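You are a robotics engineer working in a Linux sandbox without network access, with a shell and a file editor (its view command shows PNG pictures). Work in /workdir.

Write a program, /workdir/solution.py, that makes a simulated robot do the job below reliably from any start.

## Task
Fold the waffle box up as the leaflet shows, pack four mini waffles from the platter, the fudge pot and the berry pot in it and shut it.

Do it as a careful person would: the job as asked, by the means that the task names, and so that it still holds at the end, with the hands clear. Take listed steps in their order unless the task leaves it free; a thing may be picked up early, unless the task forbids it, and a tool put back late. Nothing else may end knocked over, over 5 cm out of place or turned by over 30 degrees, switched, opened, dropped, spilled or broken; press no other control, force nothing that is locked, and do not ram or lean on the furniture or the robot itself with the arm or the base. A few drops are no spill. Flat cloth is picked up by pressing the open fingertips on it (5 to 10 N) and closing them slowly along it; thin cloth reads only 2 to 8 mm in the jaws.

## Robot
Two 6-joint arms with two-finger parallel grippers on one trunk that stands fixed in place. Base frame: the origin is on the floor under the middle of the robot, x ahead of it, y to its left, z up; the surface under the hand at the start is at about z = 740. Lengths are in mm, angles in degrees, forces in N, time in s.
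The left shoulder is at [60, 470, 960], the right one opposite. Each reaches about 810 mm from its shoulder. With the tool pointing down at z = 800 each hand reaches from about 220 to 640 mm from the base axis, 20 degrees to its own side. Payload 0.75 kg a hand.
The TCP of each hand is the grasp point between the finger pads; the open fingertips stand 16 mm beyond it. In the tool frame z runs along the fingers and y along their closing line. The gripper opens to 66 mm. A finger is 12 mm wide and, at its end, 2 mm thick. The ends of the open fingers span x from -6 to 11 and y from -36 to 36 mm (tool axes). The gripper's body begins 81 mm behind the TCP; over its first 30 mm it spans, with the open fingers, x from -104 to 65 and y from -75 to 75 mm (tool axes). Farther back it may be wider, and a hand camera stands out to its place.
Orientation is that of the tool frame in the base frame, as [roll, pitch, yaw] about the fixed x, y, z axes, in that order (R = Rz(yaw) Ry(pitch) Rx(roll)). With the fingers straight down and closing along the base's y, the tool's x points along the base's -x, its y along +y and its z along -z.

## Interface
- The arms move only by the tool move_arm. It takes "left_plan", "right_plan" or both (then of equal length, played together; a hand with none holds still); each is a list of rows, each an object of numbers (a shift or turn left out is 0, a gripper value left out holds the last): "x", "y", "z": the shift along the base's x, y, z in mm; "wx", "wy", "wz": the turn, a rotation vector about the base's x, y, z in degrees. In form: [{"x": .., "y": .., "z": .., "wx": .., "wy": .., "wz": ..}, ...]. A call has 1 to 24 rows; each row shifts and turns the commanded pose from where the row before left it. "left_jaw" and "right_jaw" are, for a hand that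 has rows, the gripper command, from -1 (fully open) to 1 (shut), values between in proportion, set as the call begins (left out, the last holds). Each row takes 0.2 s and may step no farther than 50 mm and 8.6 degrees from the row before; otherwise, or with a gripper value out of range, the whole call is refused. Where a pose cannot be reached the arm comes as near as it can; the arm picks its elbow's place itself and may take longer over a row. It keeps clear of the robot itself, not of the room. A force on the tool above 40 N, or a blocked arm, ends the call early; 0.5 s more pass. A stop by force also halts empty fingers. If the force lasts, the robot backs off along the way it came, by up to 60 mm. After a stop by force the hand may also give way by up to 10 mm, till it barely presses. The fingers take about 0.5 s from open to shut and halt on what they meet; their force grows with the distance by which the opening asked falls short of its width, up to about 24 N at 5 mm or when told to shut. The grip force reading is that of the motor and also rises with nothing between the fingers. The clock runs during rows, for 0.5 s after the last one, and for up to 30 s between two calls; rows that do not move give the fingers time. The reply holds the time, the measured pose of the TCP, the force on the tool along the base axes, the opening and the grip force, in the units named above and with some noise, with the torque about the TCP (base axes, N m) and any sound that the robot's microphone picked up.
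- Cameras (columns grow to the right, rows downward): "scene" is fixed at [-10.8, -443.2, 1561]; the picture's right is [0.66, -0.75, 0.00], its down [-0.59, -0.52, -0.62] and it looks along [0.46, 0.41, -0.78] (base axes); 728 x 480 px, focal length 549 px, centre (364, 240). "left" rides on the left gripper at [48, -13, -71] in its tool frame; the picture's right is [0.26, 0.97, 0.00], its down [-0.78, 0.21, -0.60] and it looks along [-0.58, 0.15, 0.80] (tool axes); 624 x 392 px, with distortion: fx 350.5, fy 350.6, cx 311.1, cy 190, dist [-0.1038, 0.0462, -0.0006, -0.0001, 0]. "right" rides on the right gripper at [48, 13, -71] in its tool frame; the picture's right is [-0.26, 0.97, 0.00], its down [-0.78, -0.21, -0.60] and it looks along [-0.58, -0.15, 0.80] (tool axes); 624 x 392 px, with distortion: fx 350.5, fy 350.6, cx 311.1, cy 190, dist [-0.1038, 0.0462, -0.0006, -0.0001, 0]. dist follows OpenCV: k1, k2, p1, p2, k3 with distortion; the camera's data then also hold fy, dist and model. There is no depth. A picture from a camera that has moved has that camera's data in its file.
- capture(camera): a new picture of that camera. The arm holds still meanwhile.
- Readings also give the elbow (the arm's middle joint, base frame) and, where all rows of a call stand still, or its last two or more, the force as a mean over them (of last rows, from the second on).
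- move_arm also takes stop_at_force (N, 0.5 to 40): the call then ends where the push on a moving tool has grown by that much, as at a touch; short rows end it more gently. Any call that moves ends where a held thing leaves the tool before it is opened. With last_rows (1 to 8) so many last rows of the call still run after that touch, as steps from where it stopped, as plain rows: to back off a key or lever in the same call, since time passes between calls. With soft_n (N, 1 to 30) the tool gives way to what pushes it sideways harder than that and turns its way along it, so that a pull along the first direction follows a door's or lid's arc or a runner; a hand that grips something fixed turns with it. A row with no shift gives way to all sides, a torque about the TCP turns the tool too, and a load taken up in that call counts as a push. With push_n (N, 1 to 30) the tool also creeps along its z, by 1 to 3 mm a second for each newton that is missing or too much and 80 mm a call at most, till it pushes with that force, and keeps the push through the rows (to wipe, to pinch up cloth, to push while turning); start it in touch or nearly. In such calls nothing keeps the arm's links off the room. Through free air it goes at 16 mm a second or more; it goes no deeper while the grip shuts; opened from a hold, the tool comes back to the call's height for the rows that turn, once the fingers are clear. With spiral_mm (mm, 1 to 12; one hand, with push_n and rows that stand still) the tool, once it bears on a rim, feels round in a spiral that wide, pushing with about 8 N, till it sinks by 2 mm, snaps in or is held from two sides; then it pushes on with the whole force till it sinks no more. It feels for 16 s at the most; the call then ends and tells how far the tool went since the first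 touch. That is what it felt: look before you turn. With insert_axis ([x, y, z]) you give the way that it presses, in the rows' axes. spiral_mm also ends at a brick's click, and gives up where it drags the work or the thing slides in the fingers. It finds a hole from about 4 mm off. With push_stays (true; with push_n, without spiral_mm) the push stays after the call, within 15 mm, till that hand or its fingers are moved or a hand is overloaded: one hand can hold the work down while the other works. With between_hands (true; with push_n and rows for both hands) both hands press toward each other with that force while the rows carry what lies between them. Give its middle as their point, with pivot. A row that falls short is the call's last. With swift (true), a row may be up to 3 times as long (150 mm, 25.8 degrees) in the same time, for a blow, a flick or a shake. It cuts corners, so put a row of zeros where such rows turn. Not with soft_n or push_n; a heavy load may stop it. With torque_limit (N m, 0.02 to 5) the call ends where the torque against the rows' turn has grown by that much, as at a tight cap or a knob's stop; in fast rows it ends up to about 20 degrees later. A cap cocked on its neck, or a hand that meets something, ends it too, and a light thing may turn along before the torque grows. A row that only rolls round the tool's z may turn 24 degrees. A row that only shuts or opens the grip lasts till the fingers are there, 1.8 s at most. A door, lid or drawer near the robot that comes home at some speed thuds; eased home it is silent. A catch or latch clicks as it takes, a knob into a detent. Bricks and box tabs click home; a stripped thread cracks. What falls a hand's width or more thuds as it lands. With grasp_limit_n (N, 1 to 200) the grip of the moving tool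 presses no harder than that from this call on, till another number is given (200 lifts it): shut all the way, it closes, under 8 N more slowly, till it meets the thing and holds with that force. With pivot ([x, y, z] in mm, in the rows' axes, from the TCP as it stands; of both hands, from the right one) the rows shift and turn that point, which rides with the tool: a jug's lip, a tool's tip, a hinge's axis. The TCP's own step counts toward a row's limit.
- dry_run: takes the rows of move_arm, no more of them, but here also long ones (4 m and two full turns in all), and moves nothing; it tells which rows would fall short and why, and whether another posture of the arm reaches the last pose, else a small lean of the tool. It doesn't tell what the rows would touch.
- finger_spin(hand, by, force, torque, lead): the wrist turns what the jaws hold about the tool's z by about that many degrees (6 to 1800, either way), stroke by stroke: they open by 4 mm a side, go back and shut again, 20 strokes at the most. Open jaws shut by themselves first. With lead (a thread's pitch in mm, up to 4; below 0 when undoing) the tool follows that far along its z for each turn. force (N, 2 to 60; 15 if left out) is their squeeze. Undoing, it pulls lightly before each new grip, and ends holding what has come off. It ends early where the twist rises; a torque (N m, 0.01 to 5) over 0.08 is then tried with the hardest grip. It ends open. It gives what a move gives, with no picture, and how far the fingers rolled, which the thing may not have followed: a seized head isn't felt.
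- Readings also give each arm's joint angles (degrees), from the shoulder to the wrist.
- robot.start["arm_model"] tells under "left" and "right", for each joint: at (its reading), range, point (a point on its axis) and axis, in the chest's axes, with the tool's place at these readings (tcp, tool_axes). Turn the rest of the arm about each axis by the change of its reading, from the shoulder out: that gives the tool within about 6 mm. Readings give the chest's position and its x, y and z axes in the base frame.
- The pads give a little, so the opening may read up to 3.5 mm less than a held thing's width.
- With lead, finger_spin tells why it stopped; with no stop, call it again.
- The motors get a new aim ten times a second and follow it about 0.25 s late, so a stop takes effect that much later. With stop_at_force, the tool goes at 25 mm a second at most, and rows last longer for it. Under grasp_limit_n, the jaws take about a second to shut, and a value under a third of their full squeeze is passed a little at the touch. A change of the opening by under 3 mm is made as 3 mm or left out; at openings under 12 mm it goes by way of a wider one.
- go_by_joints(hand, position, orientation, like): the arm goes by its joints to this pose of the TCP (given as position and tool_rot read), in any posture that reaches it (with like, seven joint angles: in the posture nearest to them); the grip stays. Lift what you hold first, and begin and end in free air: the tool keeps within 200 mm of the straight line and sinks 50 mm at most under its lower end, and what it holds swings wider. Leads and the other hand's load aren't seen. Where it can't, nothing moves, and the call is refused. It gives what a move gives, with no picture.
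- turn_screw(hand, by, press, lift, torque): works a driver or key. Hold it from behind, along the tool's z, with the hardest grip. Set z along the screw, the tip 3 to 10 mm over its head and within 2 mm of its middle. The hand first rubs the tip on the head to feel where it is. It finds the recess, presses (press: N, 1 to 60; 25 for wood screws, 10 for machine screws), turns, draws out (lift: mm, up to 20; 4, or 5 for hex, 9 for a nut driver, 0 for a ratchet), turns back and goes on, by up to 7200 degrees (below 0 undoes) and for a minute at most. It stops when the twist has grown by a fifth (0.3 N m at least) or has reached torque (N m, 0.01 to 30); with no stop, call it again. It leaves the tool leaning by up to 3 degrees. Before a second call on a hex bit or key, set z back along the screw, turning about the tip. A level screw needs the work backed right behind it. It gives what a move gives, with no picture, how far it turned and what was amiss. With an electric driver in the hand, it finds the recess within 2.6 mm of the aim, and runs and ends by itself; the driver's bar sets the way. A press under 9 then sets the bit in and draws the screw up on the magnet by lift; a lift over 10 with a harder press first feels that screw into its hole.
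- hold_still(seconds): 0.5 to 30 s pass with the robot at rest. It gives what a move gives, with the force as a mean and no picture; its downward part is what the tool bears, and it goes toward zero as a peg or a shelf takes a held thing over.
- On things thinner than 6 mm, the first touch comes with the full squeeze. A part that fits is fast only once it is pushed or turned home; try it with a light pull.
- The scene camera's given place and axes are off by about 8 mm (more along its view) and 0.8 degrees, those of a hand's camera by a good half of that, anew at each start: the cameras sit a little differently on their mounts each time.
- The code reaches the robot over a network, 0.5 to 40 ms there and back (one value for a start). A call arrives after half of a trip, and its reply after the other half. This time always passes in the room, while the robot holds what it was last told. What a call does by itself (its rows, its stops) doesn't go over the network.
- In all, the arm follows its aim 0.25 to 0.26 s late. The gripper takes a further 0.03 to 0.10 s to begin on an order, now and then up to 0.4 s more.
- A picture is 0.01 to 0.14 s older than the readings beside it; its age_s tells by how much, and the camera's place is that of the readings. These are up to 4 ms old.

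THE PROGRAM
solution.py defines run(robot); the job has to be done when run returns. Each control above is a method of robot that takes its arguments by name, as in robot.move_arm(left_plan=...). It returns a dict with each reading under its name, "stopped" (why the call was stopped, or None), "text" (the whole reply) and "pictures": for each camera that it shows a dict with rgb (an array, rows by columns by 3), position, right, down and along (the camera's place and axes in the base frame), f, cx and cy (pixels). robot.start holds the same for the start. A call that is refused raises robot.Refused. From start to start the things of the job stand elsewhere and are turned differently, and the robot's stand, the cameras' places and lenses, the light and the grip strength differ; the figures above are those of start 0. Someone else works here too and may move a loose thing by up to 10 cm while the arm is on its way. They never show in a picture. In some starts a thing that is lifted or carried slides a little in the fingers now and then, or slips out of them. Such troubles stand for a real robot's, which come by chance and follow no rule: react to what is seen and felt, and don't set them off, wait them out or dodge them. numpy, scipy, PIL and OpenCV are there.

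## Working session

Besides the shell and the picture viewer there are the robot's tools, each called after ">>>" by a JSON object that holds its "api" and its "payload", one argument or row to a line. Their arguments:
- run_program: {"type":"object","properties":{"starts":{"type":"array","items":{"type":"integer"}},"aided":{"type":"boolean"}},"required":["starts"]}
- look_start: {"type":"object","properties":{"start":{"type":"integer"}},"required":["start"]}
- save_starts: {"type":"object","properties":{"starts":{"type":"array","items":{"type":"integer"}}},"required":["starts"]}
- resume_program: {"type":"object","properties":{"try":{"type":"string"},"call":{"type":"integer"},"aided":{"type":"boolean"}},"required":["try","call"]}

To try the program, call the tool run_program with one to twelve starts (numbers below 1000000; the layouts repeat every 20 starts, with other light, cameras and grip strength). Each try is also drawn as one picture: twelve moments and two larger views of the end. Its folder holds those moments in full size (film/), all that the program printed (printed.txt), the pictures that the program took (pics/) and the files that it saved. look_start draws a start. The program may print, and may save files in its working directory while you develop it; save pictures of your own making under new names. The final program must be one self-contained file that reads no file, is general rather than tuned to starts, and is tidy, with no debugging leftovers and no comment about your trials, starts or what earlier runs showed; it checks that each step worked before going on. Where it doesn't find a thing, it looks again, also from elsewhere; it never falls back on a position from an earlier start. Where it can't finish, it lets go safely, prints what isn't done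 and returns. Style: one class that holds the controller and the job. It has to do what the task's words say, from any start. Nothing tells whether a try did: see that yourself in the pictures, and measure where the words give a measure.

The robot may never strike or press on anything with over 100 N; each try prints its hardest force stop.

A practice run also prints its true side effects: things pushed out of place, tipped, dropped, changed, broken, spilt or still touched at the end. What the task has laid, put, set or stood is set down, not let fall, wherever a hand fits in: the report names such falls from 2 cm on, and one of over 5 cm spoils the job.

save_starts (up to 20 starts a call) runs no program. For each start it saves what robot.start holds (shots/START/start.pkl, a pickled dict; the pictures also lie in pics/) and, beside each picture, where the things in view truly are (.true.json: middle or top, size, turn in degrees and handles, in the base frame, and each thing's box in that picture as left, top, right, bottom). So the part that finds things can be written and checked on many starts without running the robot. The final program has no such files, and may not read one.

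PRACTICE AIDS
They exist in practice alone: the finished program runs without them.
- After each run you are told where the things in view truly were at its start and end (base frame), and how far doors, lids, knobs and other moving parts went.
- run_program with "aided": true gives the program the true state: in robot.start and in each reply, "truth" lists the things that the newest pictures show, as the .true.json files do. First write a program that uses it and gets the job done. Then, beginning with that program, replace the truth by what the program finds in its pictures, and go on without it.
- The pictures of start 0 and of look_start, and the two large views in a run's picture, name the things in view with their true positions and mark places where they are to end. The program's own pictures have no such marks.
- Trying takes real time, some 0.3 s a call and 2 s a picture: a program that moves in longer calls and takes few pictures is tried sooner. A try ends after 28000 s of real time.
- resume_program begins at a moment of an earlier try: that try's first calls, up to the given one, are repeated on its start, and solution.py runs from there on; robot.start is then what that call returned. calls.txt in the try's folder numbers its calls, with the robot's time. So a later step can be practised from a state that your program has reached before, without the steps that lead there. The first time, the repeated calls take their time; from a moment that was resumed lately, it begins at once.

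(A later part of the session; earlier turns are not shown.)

```bash
cd /workdir && cat src/f_fold.py
```

```text
    # -------------------------------------------------------------------- moving the box

    def drag_blank(self, goal, slack=1):
        """Slide the open blank over the table under the fingertips of both hands."""
        grips = {LEFT: (vec(-30, 190, 0), -45, 10), RIGHT: (vec(-30, -110, 0), 50, 25)}

        def poses(frame, height):
            return {hand: [placed((place + height * Z, leaning(azimuth - frame[2], tilt),
                                   vec(7, 0, 16)), frame)]
                    for hand, (place, azimuth, tilt) in grips.items()}

        for _ in range(4):
            if self.is_at(goal, 10 * slack, 3 * slack):
                return
            for hand, (place, azimuth, tilt) in grips.items():
                axes = leaning(azimuth - self.box[2], tilt)
                self.swing(hand, (place + 80 * Z, axes, TIP), gap=SHUT)
            self.look()
            start, end = self.box, self.box + 1.1 * (goal - self.box)
            self.follow(poses(start, 12))
            self.follow(poses(start, 4), speed=4)
            self.follow(poses(start, 4), pushes=dict.fromkeys(HANDS, -10 * Z), rows=3)
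            ahead = {hand: poses(end, 4)[hand][0][0] - poses(start, 4)[hand][0][0]
                     for hand in HANDS}
            pulls = {hand: 4.5 * unit(ahead[hand]) - 10 * Z for hand in HANDS}
            self.follow(poses(start, 4), pushes=pulls, rows=2)
            way = [poses(frame, 4) for frame in steps(start, end, 4)]
            self.follow({hand: [step[hand][0] for step in way] for hand in HANDS}, speed=10)
            self.follow(poses(end, 4), pushes=dict.fromkeys(HANDS, 0 * Z), rows=2)
            self.follow(poses(end, 80), gaps=dict.fromkeys(HANDS, OPEN))
            self.state[BOX] = goal
            self.park(RIGHT)
            self.look(LEFT)
        raise RuntimeError("the blank does not come to its place")

    def carry(self, hand, pose, start, goal):
        """Slide the box over the table by a wall that the hand holds."""
        self.follow({hand: [placed(pose, frame) for frame in steps(start, goal, 5)]},
                    speed=12, spin=3, pushes={hand: 0 * Z})
        self.state[BOX] += goal - start

    def clamp(self, hand, thickness=2):
        """Shut the jaws on card and make sure that it is between them."""
        self.move(hand, gap=SHUT, grip=FULL_GRIP, rows=5)
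        self.check_hold(hand, thickness)

    def check_hold(self, hand, thickness=2):
        if not 0.5 * thickness < self.gap(hand) < thickness + 3:
            raise RuntimeError(f"the {hand} hand does not hold the card")

    def hold_floor(self):
        """Press the box's floor onto the table with the left hand's open fingers."""
        def pose(height):
            return vec(0, 58, height), leaning(-90, 37, 180), vec(-6, 0, 16)

        if self.floor_held:
            return
        if self.folds["front wall"] < 10:
            self.drag_blank(FOR_FRONT, 2)
        self.approach(LEFT, pose(68), OPEN)
        self.move(LEFT, pose(11))
        self.move(LEFT, pose(3), speed=4)
        self.move(LEFT, push=-20 * Z, rows=4)
        self.floor_held = True

    def lift_off(self, hand, height=70):
        self.move(hand, push=0 * Z, rows=2)
        self.shift(hand, height * Z)

    def fetch_tray(self):
        """Pull the tray by its near side to where the right hand reaches it."""
        def pose(height):
            return wall_pose(-SIDE_HINGE * X, -X, 90, height)

        self.approach(LEFT, pose(100), 24, self.lid_scans())
        self.move(LEFT, pose(70))
        self.settle(LEFT)
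        self.move(LEFT, pose(32))
        self.clamp(LEFT)
        self.carry(LEFT, pose(32.5), self.box, FOR_FLAP)
        self.move(LEFT, gap=24, rows=3)
        self.move(LEFT, pose(150))
        self.park(LEFT)

    def hold_tray(self):
        """Take the finished front wall in the right hand."""
        if not self.reaches(RIGHT, tray_pose(25), tray_pose(95)):
            self.fetch_tray()
        self.approach(RIGHT, tray_pose(95), 40, self.lid_scans())
        self.tray_frame = self.box
        self.move(RIGHT, tray_pose(25))
        self.settle(RIGHT)
        self.clamp(RIGHT, 8.4)

    def bring_tray(self, goal, slack=1):
        """Slide the tray to a place by its front wall and press it onto the table there."""
        if self.tray_frame is None:
            self.hold_tray()
        for _ in range(2):
            if not self.is_at(goal, 8 * slack, 4 * slack):
                self.move(RIGHT, push=0 * Z, rows=2)
                start, self.tray_frame = self.tray_frame, self.tray_frame + goal - self.box
                self.carry(RIGHT, tray_pose(25.5), start, self.tray_frame)
                self.look(LEFT, scans=self.lid_scans())
        self.move(RIGHT, tray_pose(25), frame=self.tray_frame, push=-11 * Z, rows=4)

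    def lid_scans(self):
        return {"back wall": (0, 92)} if self.folds["back wall"] > 0 else {}

    def leave_tray_at(self, goal):
        if self.tray_frame is not None or not self.is_at(goal, 25, 10):
            self.bring_tray(goal)
            self.move(RIGHT, push=0 * Z, rows=2)
            self.move(RIGHT, gap=32, rows=3)
            self.move(RIGHT, tray_pose(100), frame=self.tray_frame)
            self.tray_frame = None

    # --------------------------------------------------------------------------- folding

    def crease(self, hand, panel, hinge, out, length, angle):
        """Pinch a flat panel, which is too thin to be taken hold of, till it stands at `angle`."""
        for count in range(6):
            if self.folds[panel] < angle:
                self.pinch_up(hand, panel, hinge, out, length, count == 0 and self.folds[panel] < 6)
        if self.folds[panel] < angle - 4:
            raise RuntimeError(f"the {panel} does not lift off the table")

    def pinch_up(self, hand, panel, hinge, out, length, flat):
        """Press one fingertip down inside a hinge and lift the panel's edge with the other."""
        level, tilt = -2.6, 25 if flat else 37
        inside = 8.5 if self.folds[panel] < 14 or length > WALL else 6
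        landing = min(inside, 60 - length)

        def pose(height, angle, gap, inside=inside):
            return pinch_pose(hinge, out, inside, height, angle, gap)

        self.move(hand, pose(9, level, OPEN, landing), gap=OPEN)
        self.settle(hand)
        self.move(hand, pose(4.5, level, OPEN, landing), pose(3, level, OPEN), speed=3)
        self.move(hand, push=-18 * Z, rows=4)
        span = inside + length * cos(self.folds[panel])
        self.move(hand, pose(3, level, span), gap=span - 8, grip=10 if flat else 14, rows=5)
        span = self.gap(hand)
        self.move(hand, *[pose(3, angle, span) for angle in steps(level, tilt, 8)], spin=2.5,
                  push=(-16 if flat else -12) * Z)
        if not flat:
            self.wait(8)
        span = min(OPEN, self.gap(hand) + 5)
        self.move(hand, pose(3, tilt - 4, span), pose(3, tilt - 8, span), pose(4, tilt - 8, span),
                  gap=span, grip=FULL_GRIP, push=0 * Z, spin=4)
        self.move(hand, *[pose(7, angle, OPEN) for angle in np.linspace(tilt - 8, 0, 4)],
                  pose(45, 0, OPEN), gap=OPEN, spin=5)
        self.folds[panel] += 10
        self.look(hand, scans={panel: (0, 60)})

    def take_side(self, hinge, out, angle, bite):
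        """Close the upright jaws on the last `bite` mm of a leaning side, which sets it upright.

        The edge sticks to the outer pad, so the hand has to rise with it. Returns how far
        from the hinge the fingertips end."""
        def pose(span, gap):
            slope, radius = atan(bite, span), WALL - np.hypot(bite, span)
            return pinch_pose(hinge, out, 2 * sin(slope) - radius * cos(slope),
                              3 + radius * sin(slope), 0, gap)

        span = bite * cos(angle) / sin(angle)
        wide = min(OPEN, span + 30)
        astride = pose(span, wide if span > 20 else span + 3)
        self.move(LEFT, backed(astride, 45), gap=wide)
        self.move(LEFT, backed(astride, 5))
        self.settle(LEFT)
        self.move(LEFT, astride, speed=3)
        self.move(LEFT, pose(span, span + 3), gap=max(13, span + 5), rows=3)
        self.move(LEFT, gap=SHUT, grip=18, rows=4)
        self.move(LEFT, *[pose(span, span + 3) for span in steps(span, 0, 6)], rows=3)
        self.move(LEFT, wall_pose(hinge, out, 90, WALL - bite + 1), rows=3)
        self.clamp(LEFT)
        return WALL - bite + 1

    def bend_side(self, sx, hinge):
        """Bend a side so far in that it springs back to upright.

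        A low side needs a deep bite, and then the gripper's body limits the bend."""
        panel, out = f"{SIDES[sx]} side", sx * X
        angle = self.folds[panel]
        bite, limit = (min(WALL * sin(angle), 27), 135) if angle < 65 else (19, 145)
        radius = self.take_side(hinge, out, angle, bite)

        def pose(fold):
            return wall_pose(hinge, out, fold, radius)

        self.carry(LEFT, pose(90), self.box, FOR_FRONT if sx > 0 else FOR_SIDES)
        self.move(LEFT, *map(pose, steps(90, limit, 7)), push=-5 * Z, spin=4)
        self.check_hold(LEFT)
        self.wait(30 if limit > 140 else 12)
        self.move(LEFT, *map(pose, steps(limit, 88, 7)), push=0 * Z, spin=5)
        self.move(LEFT, gap=30, rows=3)
        self.move(LEFT, backed(pose(88), 65), gap=44)
        self.folds[panel] = 0.595 * limit
        if limit > 140:
            self.folds.update({f"{SIDES[sx]} {end} ear": -7 for end in ENDS.values()})
        self.look(LEFT, scans={panel: (20, 100)})

    def fold_side(self, sx):
        panel, hinge = f"{SIDES[sx]} side", vec(sx * SIDE_HINGE, 70, 0)
        if self.folds[panel] < 45:
            self.drag_blank(FOR_SIDES, 1 if sx < 0 else 3)
        self.approach(LEFT, pinch_pose(hinge, sx * X, 6, 75, 0, OPEN), OPEN, {panel: (0, 95)})
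        self.crease(LEFT, panel, hinge, sx * X, WALL, 27)
        for _ in range(3):
            if 23 <= self.folds[panel] < 84:
                self.bend_side(sx, hinge)
        if self.folds[panel] < 80:
            raise RuntimeError(f"the {panel} does not stand")

    def fold_ear(self, sx, sy):
        """Take an ear from above and turn it so far in that it springs back to square."""
        panel, hand = f"{SIDES[sx]} {ENDS[sy]} ear", LEFT if sy > 0 else RIGHT

        def pose(angle, height=33):
            return ear_pose(sx, sy, angle, height)

        def measure(expected):
            camera = self.approach(hand, pose(max(-6, expected), 100), 44)
            seen = ear_angle(sx, sy, camera, self.state)
            self.folds[panel] = expected if seen is None else max(-6, seen)
            return self.folds[panel]

        if hand == RIGHT:
            self.hold_floor()
        else:
            self.bring_tray(FOR_FRONT, 3)
        start = measure(self.folds[panel])
        self.move(hand, pose(start, 70), pose(start))
        self.settle(hand)
        self.folds[panel] = (start + 45) % 120
        self.clamp(hand)
        self.move(hand, *map(pose, steps(start, 147, 12)))
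        self.check_hold(hand)
        self.folds[panel] = 87
        self.wait(30)
        self.move(hand, *map(pose, steps(147, 88, 4)), spin=7)
        self.move(hand, gap=22, rows=3)
        self.move(hand, pose(88, 100))
        if measure(87) < 78:
            raise RuntimeError(f"the {panel} springs back too far")

    def raise_front(self):
        """Crease the top of the front wall, then lift the wall by the card beyond that crease."""
        hinge = -147.6 * Y

        def lifting(wall, top, tilt):
            return profile_pose(on_front_flap(wall, top, 32), 90 + tilt, -33)

        self.hold_floor()
        self.approach(RIGHT, pinch_pose(hinge, -Y, 6, 75, 0, OPEN), OPEN, {"wall top": (0, 60)})
        self.crease(RIGHT, "wall top", hinge, -Y, WALL_TOP + INNER_WALL, 20)
        self.move(RIGHT, *[profile_pose(vec(0, y, z), 90 + tilt, -33)
                           for y, z, tilt in ((-200, 60, 15), (-213, 45, 35), (-210, 14, 45))])
        self.move(RIGHT, profile_pose(vec(0, -185, 9), 135, -33), speed=8)
        for wall, top, tilt in ((0, 42, 45), (20, 44, 45), (45, 44, 45), (70, 44, 42),
                                (89, 44, 35), (90, 65, 30), (90, 85, 22), (90, 100, 15)):
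            self.move(RIGHT, lifting(wall, top, tilt), speed=6,
                      push=(1.5 if wall < 80 else 3.5) * heading(90 - wall - top))
        self.wait(15)
        easing = (85, 85), (75, 70), (60, 60), (45, 55)
        self.move(RIGHT, *[lifting(wall, top, 30) for wall, top in easing], push=0 * Z, speed=8)
        self.move(RIGHT, *[profile_pose(vec(0, y, 116), 115, 33) for y in (-75, -145)])
        self.folds.update({"front wall": 52, "wall top": 56, "inner wall": 5})
        self.look(RIGHT, scans=FRONT_SCANS)
        if self.folds["front wall"] < 35:
            raise RuntimeError("the front wall does not stay up")

    def roll_inner_wall(self):
        """Roll the inner wall over the ears, squeeze it home and click its tabs into the floor."""
        def inner(place, tilt, gap):
            return profile_pose(place, 90 + tilt, gap / 2)

        def outer(y, z, gap, slope=90):
            return profile_pose(vec(0, y, z), slope, -gap / 2)

        self.hold_floor()
        self.swing(RIGHT, inner(vec(0, -145, 116), 25, OPEN), gap=OPEN)
        self.move(RIGHT, inner(vec(0, -140, 82), 25, OPEN))
        for wall, top in ((60, 55), (88, 65), (90, 92)):
            self.move(RIGHT, inner(on_front_flap(wall, top, 45), 25, OPEN), speed=6,
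                      push=(1.5 if wall < 80 else 3) * heading(90 - wall - top))
        gap = 51
        self.move(RIGHT, inner(vec(0, -51, 52), 10, gap), gap=gap, rows=4, spin=4)
        for dip in (12, 24, 36, 46, 55, 63, 69):
            place = (vec(0, -89.9, 52.4) + (40 + dip / 30) * heading(-dip)
                     + HALF_CARD * heading(90 - dip))
            self.move(RIGHT, inner(place, max(0, 10 - dip / 3), place[1] + 98.5), gap=gap,
                      push=-5 * Z, rows=3, spin=4)
            self.settle(RIGHT, 2, 1)
            gap = place[1] + 98.5
        self.move(RIGHT, outer(-98.5, 10, gap), gap=gap, rows=3)
        self.move(RIGHT, outer(-98.2, 10, 10), gap=SHUT, grip=FULL_GRIP, push=0 * Z, rows=3)
        for _ in range(4):
            self.move(RIGHT, outer(-98.2, 10, 10, 96), outer(-98.2, 10, 10), rows=8)
            if self.gap(RIGHT) < 9.5:
                break
        for grip in (12, 8, 5, 3, 2):
            self.move(RIGHT, gap=SHUT, grip=grip, rows=8)
        self.move(RIGHT, outer(-98.2, 8, 10), push=-8 * Z, rows=5)
        self.move(RIGHT, gap=33, rows=10)
        self.move(RIGHT, outer(-108, 20, 33), outer(-108, 80, 33), push=0 * Z, grip=FULL_GRIP)

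        def on_top(height):
            return vec(0, -92, height), leaning(90, 0), vec(3.5, 0, 16)

        self.move(RIGHT, on_top(75), on_top(62), gap=OPEN)
        self.settle(RIGHT)
        self.move(RIGHT, on_top(57), speed=3)
        self.move(RIGHT, on_top(55), push=-15 * Z, rows=5)
        self.lift_off(RIGHT, 45)
        if "click" not in self.sounds:
            raise RuntimeError("the tabs did not click")
        self.folds.update({"front wall": 90, "wall top": 86, "inner wall": 94})
        for which in SIDES.values():
            self.folds.update({f"{which} side": 90, f"{which} front ear": 90})
        self.lift_off(LEFT, 90)
        self.floor_held = False

    def raise_back_wall(self):
        """Tip the tray so that the flap comes off the table, and raise wall and lid by it."""
        self.swing(LEFT, profile_pose(vec(0, 380, 200), 60), gap=OPEN)
        self.bring_tray(FOR_BACK)
        self.swing(LEFT, backed(flap_pose(11.5, 0, 14, 20), 80), gap=OPEN)
        self.move(RIGHT, push=0 * Z, rows=2)
        self.move(RIGHT, tray_pose(25, 15), frame=self.tray_frame, spin=2.5)
        self.move(LEFT, flap_pose(11.5, 0, 14, 20))
        self.settle(LEFT)
        self.clamp(LEFT)
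        way = (20, 10), (28, 5), (36, 0)
        self.follow({LEFT: [placed(flap_pose(rise, 0, tilt), self.box) for rise, tilt in way],
                     RIGHT: [placed(tray_pose(25, tilt), self.tray_frame) for _, tilt in way]},
                    spin=3)
        self.move(RIGHT, push=-10 * Z, rows=4)
        self.move(LEFT, *[flap_pose(rise, 0) for rise in steps(36, 97, 8)], spin=5)
        self.check_hold(LEFT)
        self.wait(30)
        self.move(LEFT, *[flap_pose(rise, 0) for rise in steps(97, 40, 6)], spin=5)
        self.move(LEFT, gap=OPEN, rows=3)
        self.move(LEFT, backed(flap_pose(38, 0), 80))
        self.folds["back wall"] = 35
        self.look(LEFT, scans={"back wall": (0, 70), "lid": (-15, 15)})
        if self.lid_rise() < 22:
            raise RuntimeError("the back wall does not stay up")

    def lid_rise(self):
        """The slope of the line from the back hinge to the wings' middle."""
        wall = self.folds["back wall"]
        end = WALL * heading(wall) + 147 * heading(wall + self.folds["lid"])
        return atan(end[2], end[1])

    def fold_wing(self, sx):
        """Take a wing in the air and roll it so far in that it springs back to square."""
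        panel = f"{SIDES[sx]} wing"
        self.bring_tray(FOR_FLAP if sx > 0 else FOR_BACK)
        self.approach(LEFT, backed(wing_pose(sx, self.lid_rise(), 0), 85), OPEN,
                      {"back wall": (10, 70), panel: (-20, 100)})
        rise, start = self.lid_rise(), self.folds[panel]
        held = min(rise, 33) if sx > 0 else rise
        self.move(LEFT, backed(wing_pose(sx, rise, start), 70), wing_pose(sx, rise, start))
        self.settle(LEFT)
        self.clamp(LEFT)
        for low, high in ((start, 90), (90, 130), (130, 156)):
            self.move(LEFT, *[wing_pose(sx, held, fold) for fold in steps(low, high, 6)])
        self.check_hold(LEFT)
        self.wait(30)
        self.move(LEFT, *[wing_pose(sx, held, fold) for fold in steps(156, 92, 6)])
        self.move(LEFT, wing_pose(sx, rise, 92), gap=25, rows=3)
        self.move(LEFT, backed(wing_pose(sx, rise, 92), 80))
        self.folds[panel] = 89
        self.swing(LEFT, profile_pose(vec(45 * sx, 260, 260), 80, lean=-25), gap=OPEN)
        self.look(LEFT, scans={"back wall": (10, 70), panel: (0, 100), "flap": (-30, 30)})
        if self.folds[panel] < 83:
            raise RuntimeError(f"the {panel} springs back too far")

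    def fold_flap(self):
        self.bring_tray(FOR_FLAP)
        rise, start = self.lid_rise(), self.folds["flap"]
        self.swing(LEFT, backed(flap_pose(rise, start), 70), gap=OPEN)
        self.move(LEFT, flap_pose(rise, start))
        self.settle(LEFT)
        self.clamp(LEFT)
        self.move(LEFT, *[flap_pose(45, fold) for fold in np.linspace(0, 105, 11)], spin=5)
        self.check_hold(LEFT)
        self.wait(15)
        self.move(LEFT, *[flap_pose(45, fold) for fold in steps(105, 62, 5)])
        self.move(LEFT, flap_pose(42, 62), gap=25, rows=3)
        self.move(LEFT, backed(flap_pose(42, 62), 80))
        self.folds["flap"] = 61
        self.look(LEFT, scans={"back wall": (10, 70), "flap": (0, 90)})
        self.park(LEFT)
        if self.folds["flap"] < 45:
            raise RuntimeError("the flap springs back too far")
```

```bash
cd /workdir && cat src/g_pack.py src/h_run.py src/z_main.py; cat dev/hooks.py dev/build.py dev/extra.py
```

```text
    # --------------------------------------------------------------------------- packing

    def in_box_frame(self, points):
        return (points[..., :2] - self.box[:2]) @ turn(self.box[2] * Z)[:2, :2]

    def from_walls(self, points):
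        """How far points lie outside the tray's walls; inside them it is below zero."""
        return np.abs(self.in_box_frame(points)).max(-1) - SIDE_HINGE

    def goods_from(self, camera, inside):
        def wanted(grid):
            return self.from_walls(grid) < -10 if inside else self.from_walls(grid) > 20

        return [thing for kind in GOODS for thing in find_things(kind, camera, inside, wanted)]

    def look_in_box(self, expected):
        """The goods in the box; if they are not as many as expected, from other places too."""
        sights = []
        for x, y, z, azimuth, tilt in BOX_VIEWS:
            pose = vec(x, y, z), leaning(azimuth, tilt), TIP
            sights.append(self.goods_from(self.approach(RIGHT, pose, OPEN, self.lid_scans()), True))
            if len(sights[-1]) == expected:
                return sights[-1]
        return sorted(sights, key=len)[1]

    def seek(self, kind):
        """Look from one place after another till a thing of this kind shows outside the box."""
        for x, y, z, azimuth, tilt in SURVEYS:
            self.swing(RIGHT, (vec(x, y, z), leaning(azimuth, tilt), TIP), BASE, OPEN)
            things = self.goods_from(self.view(RIGHT), False)
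            if any(thing.kind is kind for thing in things):
                return things
        raise RuntimeError(f"no {kind.name} is to be seen")

    def free_place(self, kind, things):
        """The place nearest to a slot where a thing, and the fingers on it, fit between others."""
        places = table_grid((-54, 55), (-34, 39), 2)[..., :2].reshape(-1, 2)
        room = np.full(len(places), 3.0)
        for thing in things:
            skew = wrap(thing.frame[2] - self.box[2], 90) if thing.kind is WAFFLE else 0
            half = thing.kind.width / 2 * (cos(skew) + abs(sin(skew)))
            between = np.abs(places - self.in_box_frame(thing.frame)) - half
            for extent in (kind.width / 2, vec(10, kind.width / 2 + 9)):
                room = np.minimum(room, (between - extent).max(1))
        cost = np.min([np.linalg.norm(places - slot, axis=1) + index
                       for index, slot in enumerate(kind.slots)], 0) - 3 * room
        best = np.where(room > -1, cost, np.inf).argmin()
        if room[best] <= -1:
            raise RuntimeError(f"the box has no room left for a {kind.name}")
        return vec(*places[best], 0)

    def best_grasp(self, kind, things):
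        """The thing, and the azimuth to take it from, that leave the fingers the most room."""
        def room(thing, azimuth):
            frame = vec(*thing.frame[:2], azimuth)
            if not self.reaches(RIGHT, *[holding_pose(kind, z) for z in (0, 80)], frame=frame):
                return -np.inf
            fingers = frame + np.outer((-38, 38), vec(-sin(azimuth), cos(azimuth), 0))
            rooms = [apart(finger, other.frame) - 0.55 * other.kind.width
                     for finger in fingers for other in things if other is not thing]
            rooms += [*self.from_walls(fingers) - 15, 14]
            return min(rooms) - 0.03 * abs(azimuth - 10) - 0.004 * frame[0]

        def azimuths(thing):
            if kind is POT:
                return range(-50, 101, 15)
            return wrap(thing.frame[2], 90) + vec(-90, 0, 90)

        choice = [thing for thing in things if thing.kind is kind]
        if kind is POT:
            choice = [min(choice, key=lambda pot: pot.redness)]  # the fudge before the berries
        return max(((thing, azimuth) for thing in choice for azimuth in azimuths(thing)),
                   key=lambda grasp: room(*grasp))

    def holds(self, kind):
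        return kind.width - 13 < self.gap(RIGHT) < kind.width + 6

    def check_load(self):
        if self.load and not self.holds(self.load.kind):
            raise RuntimeError(f"the {self.load.kind.name} is not in the jaws")

    def feel_down(self, pose, frame):
        """Lower the right hand step by step to a pose; returns how far above it a touch ends it."""
        place, axes, tip = placed(pose, frame)
        distance, trim, forces = self.aim(RIGHT, tip)[0][2] - place[2], np.zeros(3), []
        for above in steps(distance, 0, int(distance / 2) + 1):
            self.check_load()
            self.follow({RIGHT: [(place + trim + above * Z, axes, tip)] * 3})
            forces.append(self.reply["right_contact_force"][2])
            if len(forces) > 2 and forces[-1] > max(np.median(forces[:-1]), 1) + 2:
                return above
            miss = (self.lag(RIGHT) - trim) * (X + Y)
            trim += 0.5 * miss * (np.linalg.norm(miss) > 0.8)
        return 0

    def sight(self, thing, camera, within):
        """The frame to grasp a thing in, from a close view; it must not have moved much."""
        look, frame = thing.kind.outside, thing.frame
        seen = fit_thing(look, frame, thing.height, camera, likeness(look, camera))
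        if not seen or apart(seen.frame, frame) > within:
            raise RuntimeError(f"the {thing.kind.name} is no longer where it was")
        skew = wrap(seen.frame[2] - frame[2], 90) if thing.kind is WAFFLE else 0
        return vec(*seen.frame[:2], frame[2] + skew)

    def pick_up(self, thing, azimuth):
        """Keep a thing in sight while the jaws come down around it, and lift it."""
        kind, thing.frame = thing.kind, vec(*thing.frame[:2], azimuth)
        self.swing(RIGHT, holding_pose(kind, 130, 35), thing.frame, OPEN)
        self.move(RIGHT, holding_pose(kind, 67, 35), frame=thing.frame)
        camera = self.view(RIGHT)
        if not stands_on_platter(thing, camera):
            thing.height = ON_TABLE
        thing.frame = self.sight(thing, camera, 15)
        self.move(RIGHT, holding_pose(kind, 55), holding_pose(kind, 42), frame=thing.frame)
        self.sight(thing, self.view(RIGHT), 6)
        if self.feel_down(holding_pose(kind, thing.height - 1), thing.frame) > 3:
            raise RuntimeError(f"a finger meets something beside the {kind.name}")
        self.sight(thing, self.view(RIGHT), 8)
        self.move(RIGHT, gap=SHUT, grip=4, rows=7)
        self.load = thing
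        self.check_load()
        self.move(RIGHT, holding_pose(kind, CARRIED), frame=thing.frame, speed=15)
        self.check_load()

    def lower_load(self, frame, height):
        """Lower the load from above a place till it stands; returns how far above `height`."""
        self.check_load()
        self.move(RIGHT, holding_pose(self.load.kind, height + 38), frame=frame, speed=15)
        return self.feel_down(holding_pose(self.load.kind, height - 4), frame) - 4

    def put_down(self, place):
        """Carry the load to a place in the box and set it down there."""
        kind, before = self.load.kind, self.box
        frame = before + turn(before[2] * Z) @ place
        self.move(RIGHT, holding_pose(kind, CARRIED), frame=frame, speed=20)
        self.look(scans=self.lid_scans())
        if not self.is_at(before, 6, 3):
            raise RuntimeError("the box has moved")
        if self.lower_load(frame, IN_BOX) > 13:
            raise RuntimeError(f"the {kind.name} meets something in the box")
        self.load = None
        self.move(RIGHT, gap=kind.width + 7, rows=4)
        self.move(RIGHT, holding_pose(kind, 90), frame=frame, speed=15)

    def pack(self, count):
        """Put one more thing in the box, unless `count` are in it."""
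        if self.packed is None:
            self.leave_tray_at(FOR_PACKING)
            self.packed = self.look_in_box(count - 1)
        if len(self.packed) < count:
            kind = next(kind for kind in GOODS
                        if sum(thing.kind is kind for thing in self.packed) < len(kind.slots))
            place = self.free_place(kind, self.packed)
            self.pick_up(*self.best_grasp(kind, self.seek(kind)))
            self.put_down(place)
            self.packed = self.look_in_box(count)
        if len(self.packed) < count:
            raise RuntimeError(f"only {len(self.packed)} things are in the box")

    # -------------------------------------------------------------------------- shutting

    def tip_lid_over(self):
        """Raise the back wall against a finger at the front; then the left hand's jaws, astride
        the wall's top, bend the lid forward till its wings are inside the sides."""
        self.approach(RIGHT, profile_pose(vec(0, -150, 130), 125), OPEN, self.lid_scans())
        self.move(RIGHT, profile_pose(vec(0, -122, 25), 140), gap=SHUT, grip=FULL_GRIP)
        self.move(RIGHT, profile_pose(vec(0, -100.5, 25), 140), speed=5)
        self.settle(RIGHT)
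        self.swing(LEFT, profile_pose(vec(0, 380, 230), 50, -33), gap=OPEN)
        if self.folds["lid"] < 25:
            self.move(LEFT, profile_pose(vec(0, 350, 105), 15, -33),
                      profile_pose(on_back(min(self.lid_rise() - 5, 45), 200), 15, -33))
            way = (47, 175, 20), (55, 160, 22), (75, 130, 28), (90, 105, 28)
            self.move(LEFT, *[profile_pose(on_back(rise, distance), slope, -33)
                              for rise, distance, slope in way], speed=15)
            self.move(LEFT, profile_pose(vec(0, 114, 38), 28, 33), speed=6)
        else:
            self.move(LEFT, profile_pose(vec(0, 260, 45), 20, 33),
                      profile_pose(vec(0, 150, 24), 20, 33))
            self.move(LEFT, *[profile_pose(on_back(rise, 32), 20, 33) for rise in (50, 65, 80)],
                      speed=5)
        self.move(LEFT, profile_pose(vec(0, 98.2, 35), 28, 33), speed=5)
        self.move(LEFT, profile_pose(vec(0, 98.2, 35), 50, 33), spin=2.7)
        self.settle(LEFT)
        self.move(RIGHT, profile_pose(vec(0, -140, 30), 140), profile_pose(vec(0, -170, 130), 125))
        self.move(RIGHT, gap=OPEN, rows=3)
        self.folds.update({"back wall": 89, "lid": 64})
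        self.look(RIGHT, scans={"lid": (20, 85), "flap": (30, 100)})
        if self.folds["lid"] < 54:
            raise RuntimeError("the wings do not go inside the sides")

    def tuck_flap_in(self):
        """Bend the flap under with one finger while the other lowers the lid onto the tray."""
        def pose(ajar, fold):
            return profile_pose(on_flap(ajar, fold), 135 - ajar, -23)

        ajar = max(24, 89 - self.folds["lid"])
        self.move(RIGHT, backed(pose(ajar + 0.5, 55), 25), gap=46)
        self.settle(RIGHT)
        self.move(RIGHT, pose(ajar + 0.5, 55), speed=5)
        self.move(RIGHT, pose(ajar, 72), pose(22, 90), speed=4, push=3 * Y)
        for fold in (118, 126, 134):
            self.move(RIGHT, pose(19, fold), pose(16, fold), speed=4, push=4 * Y)
            self.settle(RIGHT, 1.5, 2)
            self.move(RIGHT, pose(13, fold), pose(11, fold), speed=2)
            if self.lag(RIGHT)[2] > -3.5:
                break
        else:
            raise RuntimeError("the flap does not go in behind the front wall")
        self.move(RIGHT, *[profile_pose(vec(0, y, z), slope, 23) for y, z, slope
                           in ((-38, 77, 115), (-44, 73, 100), (-47, 69, 90))], spin=4, push=0 * Z)

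    def press_lid(self):
        self.move(RIGHT, profile_pose(vec(0, -47, 69), 90, 23), gap=46)
        self.move(RIGHT, profile_pose(vec(0, -47, 54), 90, 23), speed=3)
        self.move(RIGHT, push=-5 * Z, rows=3)
        self.wait(30)
        short = -self.lag(RIGHT)[2]
        self.lift_off(RIGHT, 60)
        if short > 4:
            raise RuntimeError("something keeps the lid from going down")

    def shut(self):
        if self.folds["back wall"] + self.folds["lid"] < 168:
            self.leave_tray_at(FOR_PACKING)
            self.tip_lid_over()
            self.tuck_flap_in()
            self.folds.update({"back wall": 88, "lid": 92, "flap": 88})
            self.press_lid()
            self.move(LEFT, profile_pose(vec(0, 115, 45), 50, 33), speed=4)
            self.move(LEFT, profile_pose(vec(0, 190, 130), 50, 33))
        else:
            self.approach(RIGHT, profile_pose(vec(0, -47, 130), 90, 23), 46)
            self.press_lid()
        self.move(RIGHT, profile_pose(vec(0, -190, 130), 115), gap=OPEN)
        self.look(*HANDS, scans={"lid": (40, 96)})
        if self.folds["back wall"] + self.folds["lid"] < 174:
            raise RuntimeError("the lid does not stay down")
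    # --------------------------------------------------------------------------- the job

    def put_load_back(self):
        thing = self.load
        if thing and self.holds(thing.kind):
            rise = TABLE + CARRIED + thing.kind.hold - self.aim(RIGHT)[0][2]
            self.shift(RIGHT, rise * Z, speed=15)
            self.move(RIGHT, holding_pose(thing.kind, CARRIED), frame=thing.frame, speed=20)
            self.lower_load(thing.frame, thing.height)

    def let_go(self):
        """Free the hands, the one that holds the box last, and take them out of the way."""
        moves = [lambda hand: self.move(hand, push=0 * Z, rows=2),
                 lambda hand: self.move(hand, gap=min(OPEN, max(25, self.gap(hand) + 14)), rows=4),
                 lambda hand: self.shift(hand, -70 * self.aim(hand)[1][:, 2], speed=10),
                 lambda hand: self.shift(hand, max(0, TABLE + 200 - self.aim(hand)[0][2]) * Z),
                 self.park]
        with suppress(RuntimeError):
            self.put_load_back()
        self.load = self.packed = None
        for hand in (RIGHT, LEFT) if self.tray_frame is None else (LEFT, RIGHT):
            for move in moves:
                with suppress(RuntimeError):
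                    move(hand)
        self.floor_held, self.tray_frame = False, None

    def plan(self):
        """The leaflet's steps: what each is called, what does it, and the folds that it moves."""
        lid = {"back wall": (0, 92), "lid": (-15, 96)}
        plan = [("find the blank", self.calibrate, None)]
        for sx, which in SIDES.items():
            plan.append((f"fold the {which} side up", partial(self.fold_side, sx),
                         {f"{which} side": (0, 100)}))
        for sx in (1, -1):
            plan.append((f"fold the {SIDES[sx]} front ear in", partial(self.fold_ear, sx, -1), {}))
        plan += [("raise the front wall", self.raise_front, FRONT_SCANS),
                 ("roll the inner wall over", self.roll_inner_wall,
                  {**FRONT_SCANS, "inner wall": (-10, 130)})]
        for sx, which in SIDES.items():
            plan.append((f"fold the {which} back ear in", partial(self.fold_ear, sx, 1), {}))
        plan.append(("raise the back wall", self.raise_back_wall, lid))
        for sx, which in SIDES.items():
            plan.append((f"fold the {which} wing in", partial(self.fold_wing, sx),
                         {**lid, f"{which} wing": (-20, 100)}))
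        plan.append(("fold the flap in", self.fold_flap, {**lid, "flap": (-30, 90)}))
        for count, kind in enumerate((kind for kind in GOODS for _ in kind.slots), 1):
            plan.append((f"pack a {kind.name}", partial(self.pack, count), lid))
        return plan + [("shut the box", self.shut, lid)]

    def attempt(self, name, step, scans):
        for count in range(TRIES):
            try:
                if count and scans is not None:
                    self.look(*HANDS[:count - 1], scans=scans)
                step()
                return True
            except RuntimeError as trouble:
                print(f"While trying to {name}: {trouble}.")
                self.let_go()
        return False

    def begin(self):
        self.take_over({hand: self.joints_at(hand, PARKED[hand], BASE) for hand in HANDS})

    def run(self):
        self.begin()
        plan = self.plan()
        while plan and self.attempt(*plan[0]):
            plan.pop(0)
        if plan:
            print("Not done: " + "; ".join(name for name, _, _ in plan) + ".")
        else:
            for hand in HANDS:
                self.park(hand)
            print("The box is folded, packed and shut.")


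def run(robot):
    WaffleBoxJob(robot).run()


# ======================================================================= development hooks
import pickle, os, traceback, zlib
np.set_printoptions(precision=1, suppress=True, linewidth=200)
TRUE_NAME = {'near side':'left side','far side':'right side','near front ear':'left front ear','far front ear':'right front ear','near back ear':'left back ear','far back ear':'right back ear','near wing':'left lid wing','far wing':'right lid wing','flap':'lid flap'}
SHORT = {'near side':'N','far side':'F','near front ear':'Nfe','far front ear':'Ffe','near back ear':'Nbe','far back ear':'Fbe','near wing':'Nw','far wing':'Fw','flap':'flap','front wall':'fw','wall top':'top','inner wall':'in','back wall':'bw','lid':'lid'}
class Spy:
    def __init__(c, robot): c._r=robot; c.n=0; c.Refused=robot.Refused; c.start=robot.start; c.truth={}; c.raw=None; c.t=0; c.things=[]
    def __getattr__(c, k):
        f=getattr(c._r,k)
        def g(**kw):
            c.n+=1
            try: r=f(**kw)
            except c.Refused as e: log('REFUSED',k,str(e)[:150]); raise
            c.t=r.get('t',c.t)
            if k=='capture':
                c.raw=r['pictures'][kw['camera']]; c.things=r.get('truth') or []
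                for t in c.things: c.truth[t['name'].replace('waffle box ','')]=t
            if r.get('stopped'): log(f'  #{c.n} STOP',r['stopped'][:80])
            if 'out of reach' in r.get('text',''): log(f'  #{c.n} SHORT',[l[:300] for l in r['text'].splitlines() if 'out of reach' in l])
            if r.get('heard'): log(f'  #{c.n} HEARD',r['heard'])
            return r
        return g
def log(*a,to=('log.txt','trace.txt')):
    for n in to:
        with open(n,'a') as f: print(*a,file=f)
class Dev(WaffleBoxJob):
    gauge=np.zeros(2)
    def picture(self, name):
        p=super().picture(name); r=self.robot
        rec={k:v for k,v in vars(p).items() if k!='tone'}; rec.update(n=r.n,palette=self.palettes[name],gap=None if name==SCENE else self.gap(name),truth=r.things)
        self.shots.append(rec)
        with open('shots.pkl','ab') as f: pickle.dump(dict(rec,state=self.state,by=[f.name for f in traceback.extract_stack() if f.name not in('picture','view','<listcomp>')][-1]),f)
        return p
    def versus(self):
        T=self.robot.truth; b=T.get('waffle box'); out=''
        if b: out+='d(%.1f %.1f %.1f|%d)'%(*(self.box-[*b['centre'][:2],b['yaw']]),b['tilt'])
        for n,s in SHORT.items():
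            t=T.get(TRUE_NAME.get(n,n),{}).get('now'); e=self.state[FOLD[n]]
            if t is not None and (abs(t-self.told.get(n,0))>2.5 or abs(t-e)>4): out+=f' {s}={t:.0f}/{e:.0f}'; self.told[n]=t
        return out
    def fit_box(self,*a):
        r=super().fit_box(*a); self.fits.append('%d:%d'%r[1:]); return r
    def look(self,*hands,scans=None):
        self.robot.truth={}; self.shots=[]; self.fits=[]; before=(self.state.copy(),dict(self.folds))
        try: return super().look(*hands,scans=scans)
        finally:
            log(f'  #{self.robot.n} t{self.robot.t:.0f} look {"".join(h[0] for h in hands)} (%.0f %.0f %.0f)'%tuple(self.box),self.versus(),*self.fits,self.held() if self.load else '')
            self.mark(f'n{self.robot.n}')
            with open('looks.pkl','ab') as f: pickle.dump(dict(n=self.robot.n,shots=self.shots,before=before,scans=scans,state=self.state,truth=self.robot.truth),f)
    def peek(self,tag='',cam=SCENE):
        self.robot.truth={}; self.robot.capture(camera=cam); T=self.robot.truth; b=T.get('waffle box')
        log(f'  #{self.robot.n} peek',tag,b and (b['centre'][:2],b['yaw'],b['tilt']),' '.join(f"{s}={T[TRUE_NAME.get(n,n)]['now']:.0f}" for n,s in SHORT.items() if abs(T.get(TRUE_NAME.get(n,n),{}).get('now',0))>2))
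    def calibrate(self):
        self.shots=[]
        try: super().calibrate()
        finally:
            log('  cal',self.versus(),self.error(LEFT),self.error(RIGHT),self.state[ERRORS[SCENE]])
            pickle.dump(self.shots,open(f'cal{self.robot.n}.pkl','wb'))
    def rep(self,hand,tag=''):
        a=linkage(hand,self.true_joints(hand),self.error(hand)); B=turn(-self.box[2]*Z); g=self.gap(hand)
        tips=[B@(a.tcp+a.tool@(TIP+k*g/2*Y)-vec(*self.box[:2],TABLE)) for k in (1,-1)]
        I=lambda v,f='%.1f':','.join(f%x for x in v)
        log(f'    #{self.robot.n}',tag,hand[0],*map(I,tips[:1+(g>9)]),'g',g,'%.0f'%self.reply[hand+'_finger_force'],'F',I(B@self.reply[hand+'_contact_force'],'%.0f'),'lag',I(B@self.lag(hand),'%.0f'),to=['trace.txt'])
    def play(self,paths,*a,**k):
        try: return super().play(paths,*a,**k)
        finally:
            f=[f for f in traceback.extract_stack() if f.name not in('play','follow','move','swing','shift','clamp','settle')][-1]
            if getattr(self,'quiet',None) is not None: self.quiet.append(self.reply['right_contact_force'][2])
            else:
                for h in paths: self.rep(h,f'{f.name}:{f.lineno}')
            if getattr(self,'trace',None): self.peek(cam=SCENE if self.trace is True else self.trace)
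    def check_hold(self,hand,thickness=2):
        log(f'  #{self.robot.n} hold {hand[0]} gap',self.gap(hand),'lag',turn(-self.box[2]*Z)@self.lag(hand)); super().check_hold(hand,thickness)
    def logged(self,step):
        def f():
            try: step()
            except RuntimeError as e: log('ERR',*[f'{f.name}:{f.lineno}' for f in traceback.extract_tb(e.__traceback__)[1:]],str(e)[:90]); raise
        return f
    def goods_truth(self):
        return ' '.join(t['name'][0]+'(%.0f %.0f %.0f|%.0f %d)'%(*self.in_box_frame(vec(*t['centre'][:2])+self.gauge),t['centre'][2]-740,wrap(t['yaw']-self.box[2],90),t['tilt']) for t in self.robot.things if 'mini' in t['name'] or 'pot' in t['name'])
    def say(self,things): return ' '.join(t.kind.name[0]+'(%.0f %.0f|%.0f)'%(*self.in_box_frame(t.frame),wrap(t.frame[2]-self.box[2],90)) for t in things)
    def look_in_box(self,n):
        r=super().look_in_box(n); b=self.robot.truth.get('waffle box')
        if b: self.gauge=self.box[:2]-b['centre'][:2]
        log('    in box',self.say(r)); log('      true',self.goods_truth()); return r
    def seek(self,kind):
        r=super().seek(kind); log(f'    #{self.robot.n} seek',self.say(r)); log('      true',self.goods_truth(),to=['trace.txt']); return r
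    def pick_up(self,thing,az):
        super().pick_up(thing,az); log(f'    #{self.robot.n} pick',self.say([thing]),'az %.0f'%az,'h',thing.height,self.gap(RIGHT))
    def sight(self,thing,camera,within):
        look=thing.kind.outside; seen=fit_thing(look,thing.frame,thing.height,camera,likeness(look,camera))
        log(f'    #{self.robot.n} sight',seen and (seen.frame-thing.frame)[:2],to=['trace.txt']); return super().sight(thing,camera,within)
    def feel_down(self,pose,frame):
        self.quiet=[]
        try: r=None; r=super().feel_down(pose,frame); return r
        finally: q=self.quiet; self.quiet=None; log(f'    #{self.robot.n} felt',r if r is None else '%.1f'%r,'F',*q); self.rep(RIGHT,'felt')
    def held(self):
        a=linkage(RIGHT,self.true_joints(RIGHT),self.error(RIGHT)); tip=a.tcp+a.tool@vec(3.5,0,16)
        T=[t for t in self.robot.things if 'mini' in t['name'] or 'pot' in t['name']]
        if not T: return ''
        t=min(T,key=lambda t:np.linalg.norm(vec(*t['centre'])-tip))
        return ' held(%.0f %.0f %.0f|%d) g%.0f'%(*((vec(*t['centre'])+np.r_[self.gauge,0]-tip)@turn(self.box[2]*Z)),t['tilt'],self.gap(RIGHT))
    def put_down(self,slot):
        if EXTRA.get((self.no,'put')) and not getattr(self,'faked',0): self.faked=1; self.state[0]+=8
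        super().put_down(slot); log(f'    #{self.robot.n} put',slot[:2],'held at',self.goods_truth(),to=['trace.txt']); log('    put',slot[:2],to=['log.txt'])
    def mark(self,i):
        pickle.dump(({k:v for k,v in vars(self).items() if k not in('robot','shots','reply','no','trace','load','packed')},{k:v for k,v in self.reply.items() if k!='pictures'},self.robot.n),open(f'mark{i}.pkl','wb'))
def run(robot):
    job=Dev(Spy(robot)); job.told={}; job.shots=[]; first=0
    job.no=int(re.findall(r'start(\d+)',os.getcwd())[-1]); RESUME=RESUMES.get(job.no); log('clock',__import__('time').strftime('%H:%M:%S'))
    if RESUME:
        first=RESUME[1]; d,job.reply,job.robot.n=pickle.load(open(f'/workdir/runs/{RESUME[0]}/mark{first}.pkl','rb')); vars(job).update(d)
    else: job.begin()
    plan=job.plan(); job.trace=None
    if isinstance(first,str):
        job.folds.update({n:job.state[FOLD[n]] for n in CARD.names})
        try: first=trial(job)
        except Exception as e: log(*[f'{f.name}:{f.lineno}' for f in traceback.extract_tb(e.__traceback__)],repr(e)[:90]); print('FAILED',repr(e)[:90]); first=None
        if first is None: job.mark(f'n{job.robot.n}'); job.peek('end'); return
    for i in range(first,min(len(plan),LAST+1)):
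        job.mark(i); log(f'== {i} #{job.robot.n} t{job.robot.t:.0f}',plan[i][0])
        try:
            if (job.no,i) in EXTRA: log('EXTRA'); EXTRA[job.no,i](job)
            if not job.attempt(plan[i][0],job.logged(plan[i][1]),plan[i][2]): print('GAVE UP',i,plan[i][0]); log('GAVE UP'); break
        except Exception as e:
            log(*[f'{f.name}:{f.lineno}' for f in traceback.extract_tb(e.__traceback__)],repr(e)[:90]); print('FAILED',i,plan[i][0],repr(e)[:90]); break
    else: job.mark(i+1); log(f'== {i+1} #{job.robot.n} end'); print('done')
    job.peek('end')
"""build.py final | dev [LAST] [RUN STAGE]..."""
import sys,glob,pickle
a=sys.argv[1:]
src=''.join(open(f).read() for f in sorted(glob.glob('/workdir/src/[a-h]_*.py')))
if a[0]=='final': src+=open('/workdir/src/z_main.py').read()
else:
    res={int(r.split('start')[1]):(r,int(m) if m.isdigit() else m) for r,m in zip(a[2::2],a[3::2])}
    src+=f'RESUMES={res!r}; LAST={int(a[1]) if len(a)>1 else 99}\n'+open('/workdir/dev/hooks.py').read()
    src+=open('/workdir/dev/extra.py').read()
    if any(isinstance(m,str) for r,m in res.values()): src+=open('/workdir/dev/trial.py').read()
    for r,m in res.values(): print('resume',r,'call',pickle.load(open(f'/workdir/runs/{r}/mark{m}.pkl','rb'))[2])
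compile(src,'solution.py','exec'); open('/workdir/solution.py','w').write(src); print(src.count('\n'),'lines')
EXTRA={}
```

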